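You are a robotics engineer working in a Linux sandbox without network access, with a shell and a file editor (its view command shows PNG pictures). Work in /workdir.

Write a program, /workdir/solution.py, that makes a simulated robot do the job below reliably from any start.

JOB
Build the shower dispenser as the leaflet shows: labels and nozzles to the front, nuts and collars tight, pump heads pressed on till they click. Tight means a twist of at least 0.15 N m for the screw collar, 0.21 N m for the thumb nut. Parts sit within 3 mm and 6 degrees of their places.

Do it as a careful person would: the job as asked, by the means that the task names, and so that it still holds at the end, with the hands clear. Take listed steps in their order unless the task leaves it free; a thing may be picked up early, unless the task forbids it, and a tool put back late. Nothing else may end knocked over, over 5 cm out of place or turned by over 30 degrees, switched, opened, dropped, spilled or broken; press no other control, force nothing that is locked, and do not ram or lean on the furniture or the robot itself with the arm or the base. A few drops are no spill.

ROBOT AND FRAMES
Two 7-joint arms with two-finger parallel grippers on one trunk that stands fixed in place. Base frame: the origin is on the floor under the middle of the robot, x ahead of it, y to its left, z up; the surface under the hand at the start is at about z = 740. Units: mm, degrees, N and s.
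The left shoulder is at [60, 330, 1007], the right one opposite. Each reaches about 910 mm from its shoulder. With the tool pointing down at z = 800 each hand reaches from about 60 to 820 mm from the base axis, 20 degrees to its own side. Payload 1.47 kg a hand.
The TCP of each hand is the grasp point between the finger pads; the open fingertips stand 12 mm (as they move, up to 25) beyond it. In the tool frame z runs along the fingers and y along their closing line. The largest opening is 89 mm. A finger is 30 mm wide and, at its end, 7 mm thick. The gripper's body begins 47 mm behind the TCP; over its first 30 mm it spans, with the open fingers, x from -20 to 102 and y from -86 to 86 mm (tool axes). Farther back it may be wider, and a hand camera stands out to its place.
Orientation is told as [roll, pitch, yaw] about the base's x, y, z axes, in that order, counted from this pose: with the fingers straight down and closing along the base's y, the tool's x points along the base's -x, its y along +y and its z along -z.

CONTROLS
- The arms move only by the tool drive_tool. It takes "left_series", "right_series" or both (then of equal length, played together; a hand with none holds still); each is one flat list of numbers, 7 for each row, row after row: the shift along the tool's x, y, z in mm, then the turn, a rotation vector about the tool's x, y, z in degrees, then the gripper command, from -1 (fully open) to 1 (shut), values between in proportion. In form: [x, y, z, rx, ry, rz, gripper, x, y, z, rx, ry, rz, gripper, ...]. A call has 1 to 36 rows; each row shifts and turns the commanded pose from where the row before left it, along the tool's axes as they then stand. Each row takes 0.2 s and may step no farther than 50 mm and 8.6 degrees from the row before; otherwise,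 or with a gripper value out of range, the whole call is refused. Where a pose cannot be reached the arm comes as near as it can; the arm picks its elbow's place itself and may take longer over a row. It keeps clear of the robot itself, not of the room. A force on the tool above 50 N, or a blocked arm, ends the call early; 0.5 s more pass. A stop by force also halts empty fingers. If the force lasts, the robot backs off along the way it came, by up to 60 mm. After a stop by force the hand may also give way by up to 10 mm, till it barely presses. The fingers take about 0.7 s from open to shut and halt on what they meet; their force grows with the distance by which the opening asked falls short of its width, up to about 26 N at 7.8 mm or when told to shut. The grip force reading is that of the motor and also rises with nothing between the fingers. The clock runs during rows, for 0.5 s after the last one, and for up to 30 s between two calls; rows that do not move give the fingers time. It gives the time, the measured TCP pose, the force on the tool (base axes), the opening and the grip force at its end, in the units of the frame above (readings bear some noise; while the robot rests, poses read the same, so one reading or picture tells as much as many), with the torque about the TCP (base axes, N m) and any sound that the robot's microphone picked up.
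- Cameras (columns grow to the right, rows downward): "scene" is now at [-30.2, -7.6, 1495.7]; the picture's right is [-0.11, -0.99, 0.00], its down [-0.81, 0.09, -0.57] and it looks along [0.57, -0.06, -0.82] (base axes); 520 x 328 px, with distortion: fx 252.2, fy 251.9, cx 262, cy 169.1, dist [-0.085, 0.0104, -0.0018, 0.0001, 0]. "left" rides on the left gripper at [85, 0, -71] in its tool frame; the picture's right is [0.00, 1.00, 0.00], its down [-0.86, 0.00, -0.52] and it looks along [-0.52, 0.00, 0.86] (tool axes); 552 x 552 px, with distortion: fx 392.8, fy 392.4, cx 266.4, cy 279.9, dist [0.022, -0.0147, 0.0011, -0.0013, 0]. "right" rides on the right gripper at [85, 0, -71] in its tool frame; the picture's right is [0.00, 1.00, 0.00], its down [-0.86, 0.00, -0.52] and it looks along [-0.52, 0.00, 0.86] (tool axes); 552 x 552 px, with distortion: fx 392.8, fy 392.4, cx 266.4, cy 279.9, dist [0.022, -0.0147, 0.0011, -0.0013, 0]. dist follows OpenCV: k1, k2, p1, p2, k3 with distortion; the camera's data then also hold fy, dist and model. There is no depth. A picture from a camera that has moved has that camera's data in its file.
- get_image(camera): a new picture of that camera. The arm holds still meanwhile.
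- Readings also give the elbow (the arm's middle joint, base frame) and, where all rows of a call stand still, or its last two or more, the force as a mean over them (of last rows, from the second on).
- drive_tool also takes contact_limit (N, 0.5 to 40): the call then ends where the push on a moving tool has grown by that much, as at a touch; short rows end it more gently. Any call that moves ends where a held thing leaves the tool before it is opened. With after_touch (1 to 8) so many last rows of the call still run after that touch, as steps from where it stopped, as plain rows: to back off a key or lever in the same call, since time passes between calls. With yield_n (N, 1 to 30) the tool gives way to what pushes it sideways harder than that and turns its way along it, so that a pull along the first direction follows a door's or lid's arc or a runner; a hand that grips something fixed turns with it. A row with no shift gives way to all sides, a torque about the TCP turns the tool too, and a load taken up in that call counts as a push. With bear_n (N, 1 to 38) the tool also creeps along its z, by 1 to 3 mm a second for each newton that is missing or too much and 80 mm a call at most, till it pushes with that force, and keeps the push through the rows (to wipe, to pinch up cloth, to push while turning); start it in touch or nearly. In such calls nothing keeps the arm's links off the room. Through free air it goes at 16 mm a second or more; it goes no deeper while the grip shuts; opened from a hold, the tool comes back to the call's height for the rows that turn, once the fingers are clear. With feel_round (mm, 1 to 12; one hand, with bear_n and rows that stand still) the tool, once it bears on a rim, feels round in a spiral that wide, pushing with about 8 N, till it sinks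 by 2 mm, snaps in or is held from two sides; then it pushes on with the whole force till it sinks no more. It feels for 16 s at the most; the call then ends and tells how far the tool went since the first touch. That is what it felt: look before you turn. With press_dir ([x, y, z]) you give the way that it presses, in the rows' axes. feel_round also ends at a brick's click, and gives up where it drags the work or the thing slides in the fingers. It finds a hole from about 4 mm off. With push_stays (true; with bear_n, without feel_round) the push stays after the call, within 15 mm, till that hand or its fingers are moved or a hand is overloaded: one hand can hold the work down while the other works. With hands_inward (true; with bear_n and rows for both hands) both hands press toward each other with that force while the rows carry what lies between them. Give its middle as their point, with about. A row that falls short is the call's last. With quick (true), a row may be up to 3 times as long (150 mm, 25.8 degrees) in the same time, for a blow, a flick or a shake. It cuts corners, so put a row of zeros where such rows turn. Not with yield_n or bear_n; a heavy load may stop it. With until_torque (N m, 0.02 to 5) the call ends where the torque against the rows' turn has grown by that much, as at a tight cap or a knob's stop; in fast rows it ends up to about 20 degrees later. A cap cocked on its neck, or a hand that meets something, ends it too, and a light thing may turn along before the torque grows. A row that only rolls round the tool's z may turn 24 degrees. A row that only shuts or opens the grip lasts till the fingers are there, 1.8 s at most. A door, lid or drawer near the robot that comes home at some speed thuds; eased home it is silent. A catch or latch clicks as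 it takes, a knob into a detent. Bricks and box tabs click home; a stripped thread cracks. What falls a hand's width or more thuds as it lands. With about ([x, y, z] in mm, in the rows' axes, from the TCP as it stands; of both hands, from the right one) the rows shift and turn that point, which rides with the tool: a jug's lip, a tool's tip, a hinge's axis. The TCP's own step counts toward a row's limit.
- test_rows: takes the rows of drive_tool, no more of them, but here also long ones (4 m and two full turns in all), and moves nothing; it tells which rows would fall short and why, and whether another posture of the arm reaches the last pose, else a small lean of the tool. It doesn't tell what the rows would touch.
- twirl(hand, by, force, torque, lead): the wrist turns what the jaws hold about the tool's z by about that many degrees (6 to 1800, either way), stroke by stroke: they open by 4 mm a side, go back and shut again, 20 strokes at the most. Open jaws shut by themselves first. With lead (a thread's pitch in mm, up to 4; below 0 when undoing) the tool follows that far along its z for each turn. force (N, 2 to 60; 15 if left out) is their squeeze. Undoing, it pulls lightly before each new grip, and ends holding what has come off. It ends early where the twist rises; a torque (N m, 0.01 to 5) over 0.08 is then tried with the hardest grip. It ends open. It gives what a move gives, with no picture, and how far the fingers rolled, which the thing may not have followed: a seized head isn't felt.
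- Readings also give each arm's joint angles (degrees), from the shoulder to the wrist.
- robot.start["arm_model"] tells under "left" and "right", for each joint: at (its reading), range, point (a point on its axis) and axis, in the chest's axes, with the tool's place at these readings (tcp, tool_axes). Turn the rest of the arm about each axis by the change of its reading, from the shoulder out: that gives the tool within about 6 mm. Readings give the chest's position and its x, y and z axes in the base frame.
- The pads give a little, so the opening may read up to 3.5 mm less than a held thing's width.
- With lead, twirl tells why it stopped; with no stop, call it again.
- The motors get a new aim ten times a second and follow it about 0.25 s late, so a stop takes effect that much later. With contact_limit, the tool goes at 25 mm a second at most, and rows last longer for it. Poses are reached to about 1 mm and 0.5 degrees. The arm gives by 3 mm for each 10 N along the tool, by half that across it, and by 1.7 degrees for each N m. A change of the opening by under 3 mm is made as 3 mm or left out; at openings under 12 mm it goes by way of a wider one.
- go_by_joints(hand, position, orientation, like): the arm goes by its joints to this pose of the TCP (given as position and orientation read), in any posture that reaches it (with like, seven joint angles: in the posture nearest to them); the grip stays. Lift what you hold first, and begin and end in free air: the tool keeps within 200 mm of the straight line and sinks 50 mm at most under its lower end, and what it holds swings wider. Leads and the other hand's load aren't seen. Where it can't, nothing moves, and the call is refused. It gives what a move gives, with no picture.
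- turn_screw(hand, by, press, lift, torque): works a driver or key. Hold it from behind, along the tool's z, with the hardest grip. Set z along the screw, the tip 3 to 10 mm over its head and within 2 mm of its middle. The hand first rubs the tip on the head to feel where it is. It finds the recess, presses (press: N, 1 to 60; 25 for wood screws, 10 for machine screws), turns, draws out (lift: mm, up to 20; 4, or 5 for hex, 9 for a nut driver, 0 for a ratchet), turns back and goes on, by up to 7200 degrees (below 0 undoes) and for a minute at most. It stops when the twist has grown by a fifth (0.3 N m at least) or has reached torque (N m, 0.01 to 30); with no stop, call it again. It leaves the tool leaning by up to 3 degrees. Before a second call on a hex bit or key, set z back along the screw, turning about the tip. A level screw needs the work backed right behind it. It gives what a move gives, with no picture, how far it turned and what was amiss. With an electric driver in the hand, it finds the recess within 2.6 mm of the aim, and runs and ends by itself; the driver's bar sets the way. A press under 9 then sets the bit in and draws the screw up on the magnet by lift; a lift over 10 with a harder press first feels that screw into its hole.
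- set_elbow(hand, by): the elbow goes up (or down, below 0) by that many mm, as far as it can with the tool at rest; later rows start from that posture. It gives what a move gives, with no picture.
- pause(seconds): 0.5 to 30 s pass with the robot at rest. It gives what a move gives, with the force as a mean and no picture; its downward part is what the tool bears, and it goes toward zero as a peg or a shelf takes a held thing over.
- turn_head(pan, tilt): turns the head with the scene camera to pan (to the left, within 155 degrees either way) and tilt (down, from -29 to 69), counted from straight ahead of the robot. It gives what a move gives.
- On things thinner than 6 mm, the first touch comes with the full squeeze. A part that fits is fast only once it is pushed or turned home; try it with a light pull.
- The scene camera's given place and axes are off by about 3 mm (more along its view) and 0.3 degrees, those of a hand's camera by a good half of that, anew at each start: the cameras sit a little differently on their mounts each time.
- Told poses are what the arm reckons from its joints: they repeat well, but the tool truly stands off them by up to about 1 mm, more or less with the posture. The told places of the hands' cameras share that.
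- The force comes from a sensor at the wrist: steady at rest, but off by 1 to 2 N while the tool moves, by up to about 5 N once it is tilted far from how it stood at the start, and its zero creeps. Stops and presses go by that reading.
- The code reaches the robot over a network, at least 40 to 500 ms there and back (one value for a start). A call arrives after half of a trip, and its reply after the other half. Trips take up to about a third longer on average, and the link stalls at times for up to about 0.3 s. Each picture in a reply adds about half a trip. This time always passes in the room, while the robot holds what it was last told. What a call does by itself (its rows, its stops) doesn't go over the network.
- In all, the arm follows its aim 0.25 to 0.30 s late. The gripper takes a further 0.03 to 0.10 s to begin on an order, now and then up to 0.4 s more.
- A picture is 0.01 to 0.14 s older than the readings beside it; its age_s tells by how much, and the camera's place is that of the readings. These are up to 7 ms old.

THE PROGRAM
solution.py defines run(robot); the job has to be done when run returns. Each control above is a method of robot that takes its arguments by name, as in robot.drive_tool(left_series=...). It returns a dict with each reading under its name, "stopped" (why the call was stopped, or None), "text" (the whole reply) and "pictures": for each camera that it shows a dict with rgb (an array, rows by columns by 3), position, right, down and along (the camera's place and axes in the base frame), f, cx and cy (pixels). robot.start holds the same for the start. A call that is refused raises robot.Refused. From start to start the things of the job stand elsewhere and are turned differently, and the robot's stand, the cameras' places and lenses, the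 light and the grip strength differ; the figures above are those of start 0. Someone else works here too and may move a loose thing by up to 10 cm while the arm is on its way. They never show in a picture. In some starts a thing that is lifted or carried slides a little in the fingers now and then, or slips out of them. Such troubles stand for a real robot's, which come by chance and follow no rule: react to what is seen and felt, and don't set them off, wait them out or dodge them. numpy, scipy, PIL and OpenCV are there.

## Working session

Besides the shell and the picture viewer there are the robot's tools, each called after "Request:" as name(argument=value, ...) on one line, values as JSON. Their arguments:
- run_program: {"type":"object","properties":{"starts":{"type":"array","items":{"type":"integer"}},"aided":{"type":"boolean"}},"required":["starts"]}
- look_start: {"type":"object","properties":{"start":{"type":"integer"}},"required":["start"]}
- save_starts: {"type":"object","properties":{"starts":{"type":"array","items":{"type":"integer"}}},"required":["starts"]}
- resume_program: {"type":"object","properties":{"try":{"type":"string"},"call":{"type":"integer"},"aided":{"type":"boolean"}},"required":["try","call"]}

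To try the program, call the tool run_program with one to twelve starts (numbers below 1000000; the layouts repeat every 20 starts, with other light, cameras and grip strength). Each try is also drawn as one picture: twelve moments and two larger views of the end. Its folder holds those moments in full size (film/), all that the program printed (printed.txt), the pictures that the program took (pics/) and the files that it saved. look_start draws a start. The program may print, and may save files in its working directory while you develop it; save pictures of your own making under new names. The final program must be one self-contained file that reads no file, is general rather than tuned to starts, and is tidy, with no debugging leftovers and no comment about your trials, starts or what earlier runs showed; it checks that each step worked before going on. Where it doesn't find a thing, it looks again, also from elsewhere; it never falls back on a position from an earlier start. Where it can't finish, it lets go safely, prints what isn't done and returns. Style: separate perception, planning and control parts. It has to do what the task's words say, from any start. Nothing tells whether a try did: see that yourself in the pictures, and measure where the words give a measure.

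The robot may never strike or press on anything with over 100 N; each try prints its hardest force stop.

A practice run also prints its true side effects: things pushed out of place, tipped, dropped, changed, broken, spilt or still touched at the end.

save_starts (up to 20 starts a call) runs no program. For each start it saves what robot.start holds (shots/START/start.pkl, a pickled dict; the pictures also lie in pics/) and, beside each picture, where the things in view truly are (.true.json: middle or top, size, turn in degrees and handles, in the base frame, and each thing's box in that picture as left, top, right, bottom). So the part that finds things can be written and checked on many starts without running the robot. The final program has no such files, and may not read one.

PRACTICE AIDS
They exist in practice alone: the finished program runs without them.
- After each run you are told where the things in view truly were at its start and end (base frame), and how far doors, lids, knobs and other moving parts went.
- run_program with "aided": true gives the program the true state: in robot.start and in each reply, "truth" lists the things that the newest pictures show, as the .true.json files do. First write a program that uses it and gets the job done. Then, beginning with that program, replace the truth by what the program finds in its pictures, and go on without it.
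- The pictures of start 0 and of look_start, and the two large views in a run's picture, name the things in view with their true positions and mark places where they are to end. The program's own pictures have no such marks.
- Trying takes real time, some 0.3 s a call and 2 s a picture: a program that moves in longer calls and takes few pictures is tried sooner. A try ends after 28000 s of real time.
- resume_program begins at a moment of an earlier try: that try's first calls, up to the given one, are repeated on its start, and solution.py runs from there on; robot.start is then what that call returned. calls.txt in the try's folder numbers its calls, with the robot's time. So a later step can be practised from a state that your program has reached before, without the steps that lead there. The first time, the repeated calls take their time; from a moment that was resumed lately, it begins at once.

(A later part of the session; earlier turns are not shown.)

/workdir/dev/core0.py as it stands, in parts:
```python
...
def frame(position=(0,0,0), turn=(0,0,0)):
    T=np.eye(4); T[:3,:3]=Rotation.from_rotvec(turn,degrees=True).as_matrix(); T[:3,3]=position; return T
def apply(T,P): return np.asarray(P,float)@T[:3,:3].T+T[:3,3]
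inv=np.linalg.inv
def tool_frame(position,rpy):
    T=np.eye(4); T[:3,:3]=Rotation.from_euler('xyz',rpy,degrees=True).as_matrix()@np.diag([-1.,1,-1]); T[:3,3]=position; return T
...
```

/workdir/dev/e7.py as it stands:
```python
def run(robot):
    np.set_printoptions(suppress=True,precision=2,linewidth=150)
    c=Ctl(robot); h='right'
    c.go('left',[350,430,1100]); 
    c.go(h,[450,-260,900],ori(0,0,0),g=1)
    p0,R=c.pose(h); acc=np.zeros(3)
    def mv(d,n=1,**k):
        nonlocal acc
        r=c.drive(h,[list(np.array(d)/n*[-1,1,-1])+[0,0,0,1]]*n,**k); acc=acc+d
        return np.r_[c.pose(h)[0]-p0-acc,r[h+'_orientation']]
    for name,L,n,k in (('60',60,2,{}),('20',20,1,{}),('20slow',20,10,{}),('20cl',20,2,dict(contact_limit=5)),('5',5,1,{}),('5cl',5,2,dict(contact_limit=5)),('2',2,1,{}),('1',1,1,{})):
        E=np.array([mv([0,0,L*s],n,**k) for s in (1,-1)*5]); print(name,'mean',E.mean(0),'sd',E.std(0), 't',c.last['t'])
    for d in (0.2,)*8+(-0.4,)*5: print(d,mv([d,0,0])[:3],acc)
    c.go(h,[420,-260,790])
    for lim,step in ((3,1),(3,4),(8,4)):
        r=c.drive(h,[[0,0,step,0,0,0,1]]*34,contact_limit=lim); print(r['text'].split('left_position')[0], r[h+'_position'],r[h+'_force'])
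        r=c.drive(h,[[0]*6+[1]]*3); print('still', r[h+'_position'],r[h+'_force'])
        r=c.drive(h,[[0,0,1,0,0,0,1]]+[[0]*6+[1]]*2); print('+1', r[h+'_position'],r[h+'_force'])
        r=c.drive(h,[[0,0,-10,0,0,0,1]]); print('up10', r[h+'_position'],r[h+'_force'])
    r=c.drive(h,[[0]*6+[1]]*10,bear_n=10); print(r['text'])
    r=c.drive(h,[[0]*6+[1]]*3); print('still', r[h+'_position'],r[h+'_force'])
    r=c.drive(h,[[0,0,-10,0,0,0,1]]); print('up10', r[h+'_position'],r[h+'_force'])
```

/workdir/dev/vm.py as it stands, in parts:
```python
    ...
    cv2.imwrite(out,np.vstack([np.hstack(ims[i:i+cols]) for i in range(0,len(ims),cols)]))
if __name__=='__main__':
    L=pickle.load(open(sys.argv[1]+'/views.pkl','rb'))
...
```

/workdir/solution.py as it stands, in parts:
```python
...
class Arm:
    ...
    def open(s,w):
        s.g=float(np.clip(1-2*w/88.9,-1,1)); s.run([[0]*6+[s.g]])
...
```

View /workdir/v/a.png

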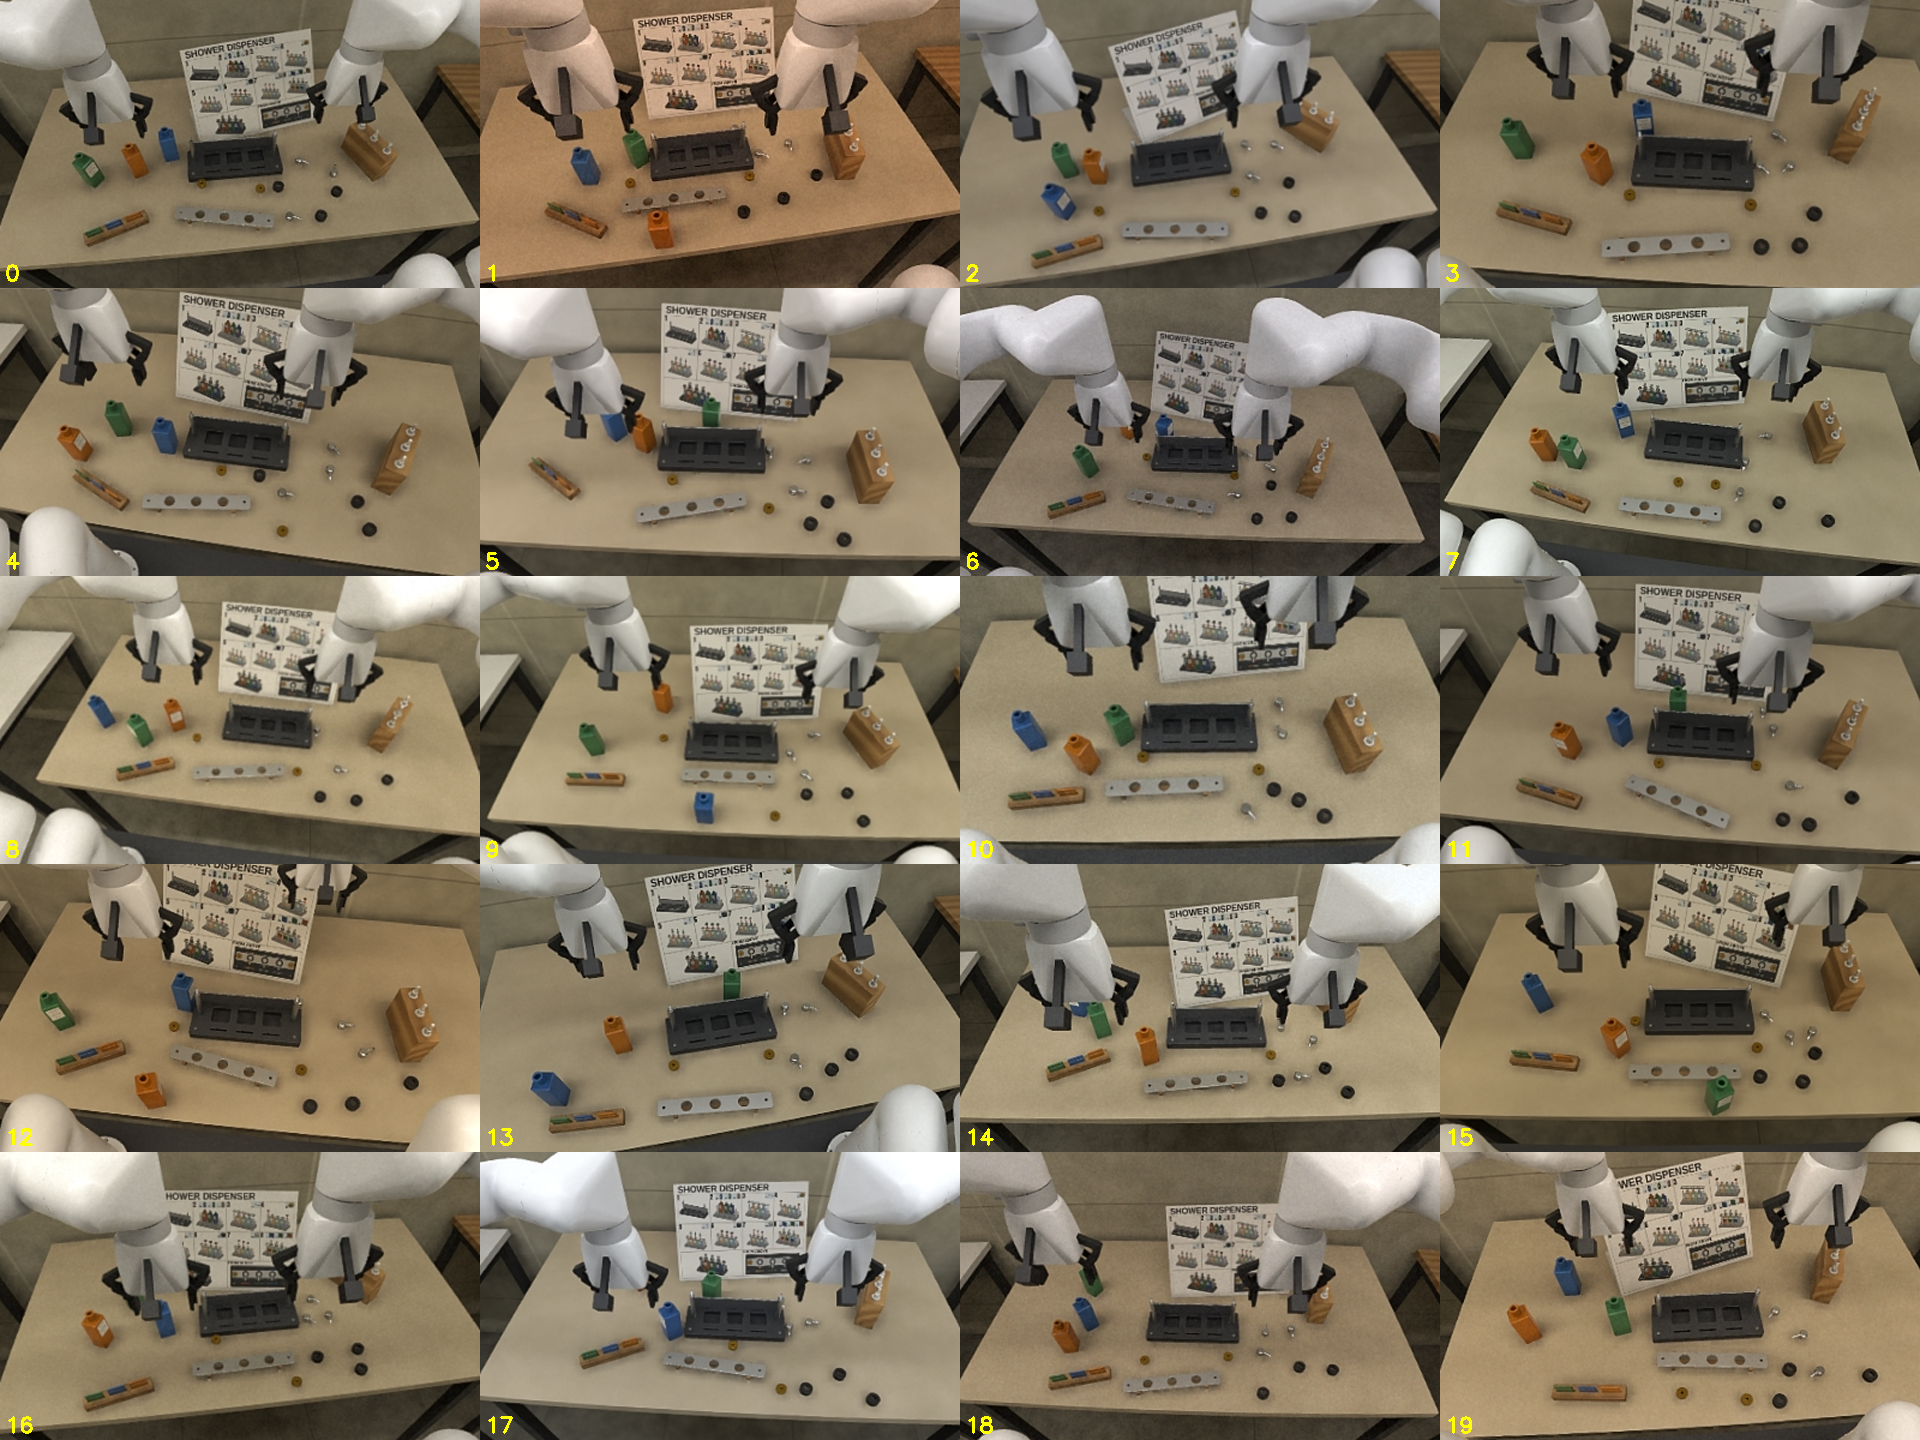

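```bash
mkdir -p /workdir/src; cd /workdir; cat > dev/rec.py <<'E'


# ---- development recorder (never part of the final file)
import pickle as _pickle, time as _time
class Recorder:
    def __init__(s, robot):
        s.robot = robot; s.Refused = robot.Refused; s.start = robot.start; s.file = open('log.pkl', 'wb'); s.n = 0
        s.put('start', {}, robot.start)
    def put(s, name, kw, r):
        if isinstance(r, dict):
            r = dict(r)
            if r.get('pictures'): r['pictures'] = {k: dict(p, rgb=np.asarray(p['rgb'])) for k, p in r['pictures'].items()}
        _pickle.dump((name, kw, r), s.file); s.file.flush()
    def __getattr__(s, name):
        def call(**kw):
            try: r = getattr(s.robot, name)(**kw)
            except s.Refused as e:
                s.put(name, kw, 'REFUSED ' + str(e)); raise
            s.n += 1; s.put(name, kw, r); return r
        return call
_run = run
def run(robot):
    _run(Recorder(robot))
E
cat > dev/s1.py <<'E'
def yawf(p,yaw=0,pitch=0): return tool_frame(p,(0,pitch,yaw))
def rows(A,B,g,step=45):
    D=inv(A)@B; rv=Rotation.from_matrix(D[:3,:3]).as_rotvec(degrees=True)
    n=int(max(1,np.ceil(np.linalg.norm(D[:3,3])/step),np.ceil(np.linalg.norm(rv)/8)))
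    return [float(v) for i in range(n) for v in [*(Rotation.from_rotvec(rv*i/n,degrees=True).inv().apply(D[:3,3])/n),*(rv/n),g]]
def run(robot):
    aim={h:tool_frame(robot.start[h+'_position'],robot.start[h+'_orientation']) for h in ('left','right')}
    def go(h,T):
        r=robot.drive_tool(**{h+'_series':rows(aim[h],T,-1)}); aim[h]=T
        e=np.linalg.norm(np.array(r[h+'_position'])-T[:3,3])
        if e>2 or r['stopped']: print(h,T[:3,3],e,r['stopped'])
    def park(h):
        s=1 if h=='left' else -1
        T=yawf((330,s*480,1100),s*70); go(h,T)
        r=robot.go_by_joints(hand=h,position=[330,s*480,1100],orientation=[0,0,s*70],like=[-29,-30,0,125,0,85,-139])
        return r
    for h in aim: go(h,frame((0,0,1100-aim[h][2,3]))@aim[h]); r=park(h)
    robot.get_image(camera='scene')
    for h,s in (('left',1),('right',-1)):
        for x,y,yaw in ((300,350,20),(470,350,15),(640,350,15),(640,110,0),(470,110,0),(300,110,0)):
            go(h,yawf((x,s*y,1080),s*yaw)); robot.get_image(camera=h)
        r=park(h)
E
cat dev/core0.py dev/s1.py dev/rec.py > solution.py
```

```text
(no output)
```

Request:
run_program(starts=[0], aided=true)

```text
start 0: the program ran to its end; ended at 53 s after 35 calls; force stops 0; side effects: none; picture: runs/013_start0/film.png
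truly, at the start (base frame, mm): shampoo refill bottle middle [564.0, 248.0, 801.0], turned 118.0 degrees; pump insert middle [480.0, -484.0, 815.0], turned -68.0 degrees; shampoo tag middle [385.0, 242.0, 765.0], turned -70.0 degrees; conditioner refill bottle middle [544.0, 386.0, 801.0], turned -34.0 degrees; pump insert middle [531.0, -463.0, 815.0], turned -68.0 degrees; conditioner tag middle [348.0, 345.0, 765.0], turned -70.0 degrees; body wash refill bottle middle [616.0, 148.0, 801.0], turned -172.0 degrees; pump insert middle [582.0, -443.0, 815.0], turned -68.0 degrees; body wash tag middle [367.0, 293.0, 765.0], turned -70.0 degrees; locking bar middle [369.0, -5.0, 754.0], turned -102.0 degrees; screw collar middle [456.0, -172.0, 748.0], turned -98.0 degrees; pump head middle [541.0, -263.0, 749.0], turned -34.0 degrees; screw collar middle [346.0, -274.0, 748.0], turned -59.0 degrees; pump head middle [496.0, -355.0, 749.0], turned 66.0 degrees; screw collar middle [420.0, -341.0, 748.0], turned 122.0 degrees; pump head middle [349.0, -195.0, 749.0], turned -23.0 degrees
truly, at the end (base frame, mm): shampoo refill bottle middle [564.0, 248.0, 801.0], turned 118.0 degrees; pump insert middle [480.0, -484.0, 815.0], turned -68.0 degrees; shampoo tag middle [385.0, 242.0, 765.0], turned -70.0 degrees; conditioner refill bottle middle [544.0, 386.0, 801.0], turned -34.0 degrees; pump insert middle [531.0, -463.0, 815.0], turned -68.0 degrees; conditioner tag middle [348.0, 345.0, 765.0], turned -70.0 degrees; body wash refill bottle middle [616.0, 148.0, 801.0], turned -172.0 degrees; pump insert middle [582.0, -443.0, 815.0], turned -68.0 degrees; body wash tag middle [367.0, 293.0, 765.0], turned -70.0 degrees; locking bar middle [369.0, -5.0, 754.0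], turned -102.0 degrees; screw collar middle [456.0, -172.0, 748.0], turned -98.0 degrees; pump head middle [541.0, -263.0, 749.0], turned -34.0 degrees; screw collar middle [346.0, -274.0, 748.0], turned -59.0 degrees; pump head middle [496.0, -355.0, 749.0], turned 66.0 degrees; screw collar middle [420.0, -341.0, 748.0], turned 122.0 degrees; pump head middle [349.0, -195.0, 749.0], turned -23.0 degrees
```

```bash
cd /workdir; cat runs/013_start0/printed.txt; cat > dev/lg.py <<'E'
import pickle,sys,glob,cv2,numpy as np
def load(run):
    run=run if '/' in run else sorted(glob.glob(f'/workdir/runs/{run}*'))[0]
    L=[]; f=open(run+'/log.pkl','rb')
    while True:
        try: L.append(pickle.load(f))
        except (EOFError,pickle.UnpicklingError): return L
def pics(L):
    out=[]; last=L[0][2]
    for i,(n,k,r) in enumerate(L):
        if isinstance(r,str): continue
        if 'left_position' in r: last=r
        if n=='get_image':
            for c,p in r['pictures'].items(): out.append(dict(i=i,hand=c,pic=p,r=last,truth=r.get('truth')))
    return out
def tile(ims,cols,n,labels=None):
    o=[]
    for j,im in enumerate(ims):
        im=cv2.resize(np.ascontiguousarray(im),(n,int(n*im.shape[0]/im.shape[1])),interpolation=cv2.INTER_AREA if n<im.shape[1] else cv2.INTER_CUBIC)
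        pad=np.zeros((n,n,3),np.uint8); pad[:im.shape[0]]=im[:n]
        if labels: cv2.putText(pad,str(labels[j]),(5,n-8),0,0.55,(0,255,255),1)
        o.append(pad)
    while len(o)%cols: o.append(o[0]*0)
    return np.vstack([np.hstack(o[i:i+cols]) for i in range(0,len(o),cols)])
def bgr(p):
    im=p['pic']['rgb'][...,::-1]
    return im if p['hand']=='scene' else im[::-1,::-1]
if __name__=='__main__':
    P=pics(load(sys.argv[1]))
    if len(sys.argv)<3: print([(j,p['i'],p['hand'][0]) for j,p in enumerate(P)])
    else:
        idx=[j for j in eval(sys.argv[2]) if j<len(P)]
        cv2.imwrite('/workdir/v/a.png',tile([bgr(P[j]) for j in idx],int(sys.argv[3]) if len(sys.argv)>3 else 4,int(sys.argv[4]) if len(sys.argv)>4 else 460,[f"{j} call {P[j]['i']} {P[j]['hand']}" for j in idx]))
E
python3 dev/lg.py 013 "[3,4,9,10,2,5,8,11,1,6,7,12]" 4 460; python3 - <<'E'
import sys; sys.path.insert(0,'/workdir/dev')
from lg import *
for n,k,r in load('013')[1:]:
    if 'left_position' in r:
        h=k.get('hand') or list(k)[0].split('_')[0]; print(n,h,r[h+'_position'],r[h+'_joint angles'],r[h+'_elbow'])
E
```

```text
drive_tool left [420.2, 193.3, 1099.6] [38.6, -18.5, -14.6, 113.2, -4.5, 84.6, -154.9] [32.9, 368.0, 1300.9]
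drive_tool left [329.4, 480.0, 1099.5] [10.3, -37.9, -26.4, 124.1, -15.5, 90.6, -121.4] [-77.0, 379.1, 1267.0]
go_by_joints left [330.0, 479.7, 1100.1] [-26.3, -32.3, -1.9, 124.5, -1.0, 87.9, -137.7] [-41.0, 282.1, 1282.9]
drive_tool right [442.5, -277.3, 1100.2] [90.4, -43.5, -54.1, 110.5, -34.3, 97.1, -139.5] [104.1, -509.0, 1240.8]
drive_tool right [329.0, -479.7, 1099.9] [48.3, -57.1, -41.5, 121.5, -35.2, 104.4, -97.7] [-63.9, -520.9, 1199.0]
go_by_joints right [330.5, -480.3, 1099.8] [-26.1, -32.3, -2.1, 124.5, -1.1, 87.7, -137.7] [-41.2, -282.0, 1282.9]
drive_tool left [299.8, 350.2, 1079.8] [-4.2, -46.9, -0.2, 136.3, -0.3, 90.4, -164.2] [-118.1, 317.1, 1246.0]
drive_tool left [470.8, 349.9, 1079.3] [-0.6, -13.2, -1.9, 112.4, -0.4, 80.7, -167.2] [44.3, 332.0, 1304.2]
drive_tool left [639.9, 350.0, 1079.4] [-0.7, 22.1, -1.8, 69.6, 0.6, 88.1, -167.2] [218.8, 333.8, 1259.2]
drive_tool left [640.1, 109.7, 1079.9] [16.9, 35.2, 7.6, 49.4, -4.4, 95.7, -157.3] [260.2, 262.0, 1216.0]
drive_tool left [469.3, 110.2, 1079.6] [16.6, -2.9, 11.2, 101.7, 0.6, 81.1, -152.1] [91.9, 310.0, 1302.0]
drive_tool left [300.0, 109.8, 1079.3] [22.6, -30.9, 14.7, 126.0, 7.6, 84.1, -145.4] [-44.1, 358.8, 1284.1]
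drive_tool left [329.7, 480.2, 1099.5] [-7.9, -33.7, -14.9, 124.4, -7.9, 88.6, -130.1] [-61.0, 327.0, 1279.1]
go_by_joints left [330.5, 479.8, 1099.5] [-26.1, -32.3, -2.0, 124.6, -1.1, 87.7, -137.8] [-42.1, 282.1, 1283.0]
drive_tool right [299.7, -349.5, 1079.9] [-4.0, -46.8, -0.4, 136.3, -0.4, 90.5, -164.0] [-116.9, -318.1, 1245.8]
drive_tool right [468.9, -350.8, 1080.0] [-0.4, -13.3, -2.2, 112.4, -0.6, 81.1, -167.3] [43.0, -331.8, 1303.9]
drive_tool right [639.7, -349.6, 1080.8] [-0.5, 22.5, -2.0, 68.7, 0.7, 88.9, -167.3] [220.9, -332.8, 1257.8]
drive_tool right [640.5, -110.9, 1079.5] [16.9, 35.3, 7.4, 49.2, -4.2, 95.8, -157.6] [261.0, -262.0, 1215.9]
drive_tool right [471.3, -109.6, 1079.4] [16.8, -2.3, 11.1, 101.0, 0.5, 81.4, -152.3] [94.9, -308.8, 1302.1]
drive_tool right [300.5, -110.2, 1079.0] [22.8, -30.9, 14.6, 126.1, 7.4, 84.1, -145.5] [-44.0, -359.0, 1283.9]
drive_tool right [330.7, -479.8, 1099.2] [-7.6, -33.6, -14.8, 124.4, -8.2, 88.5, -129.7] [-61.1, -326.9, 1278.9]
go_by_joints right [329.8, -479.7, 1100.1] [-26.0, -32.4, -2.0, 124.5, -1.2, 87.9, -137.8] [-42.0, -282.1, 1283.0]
```

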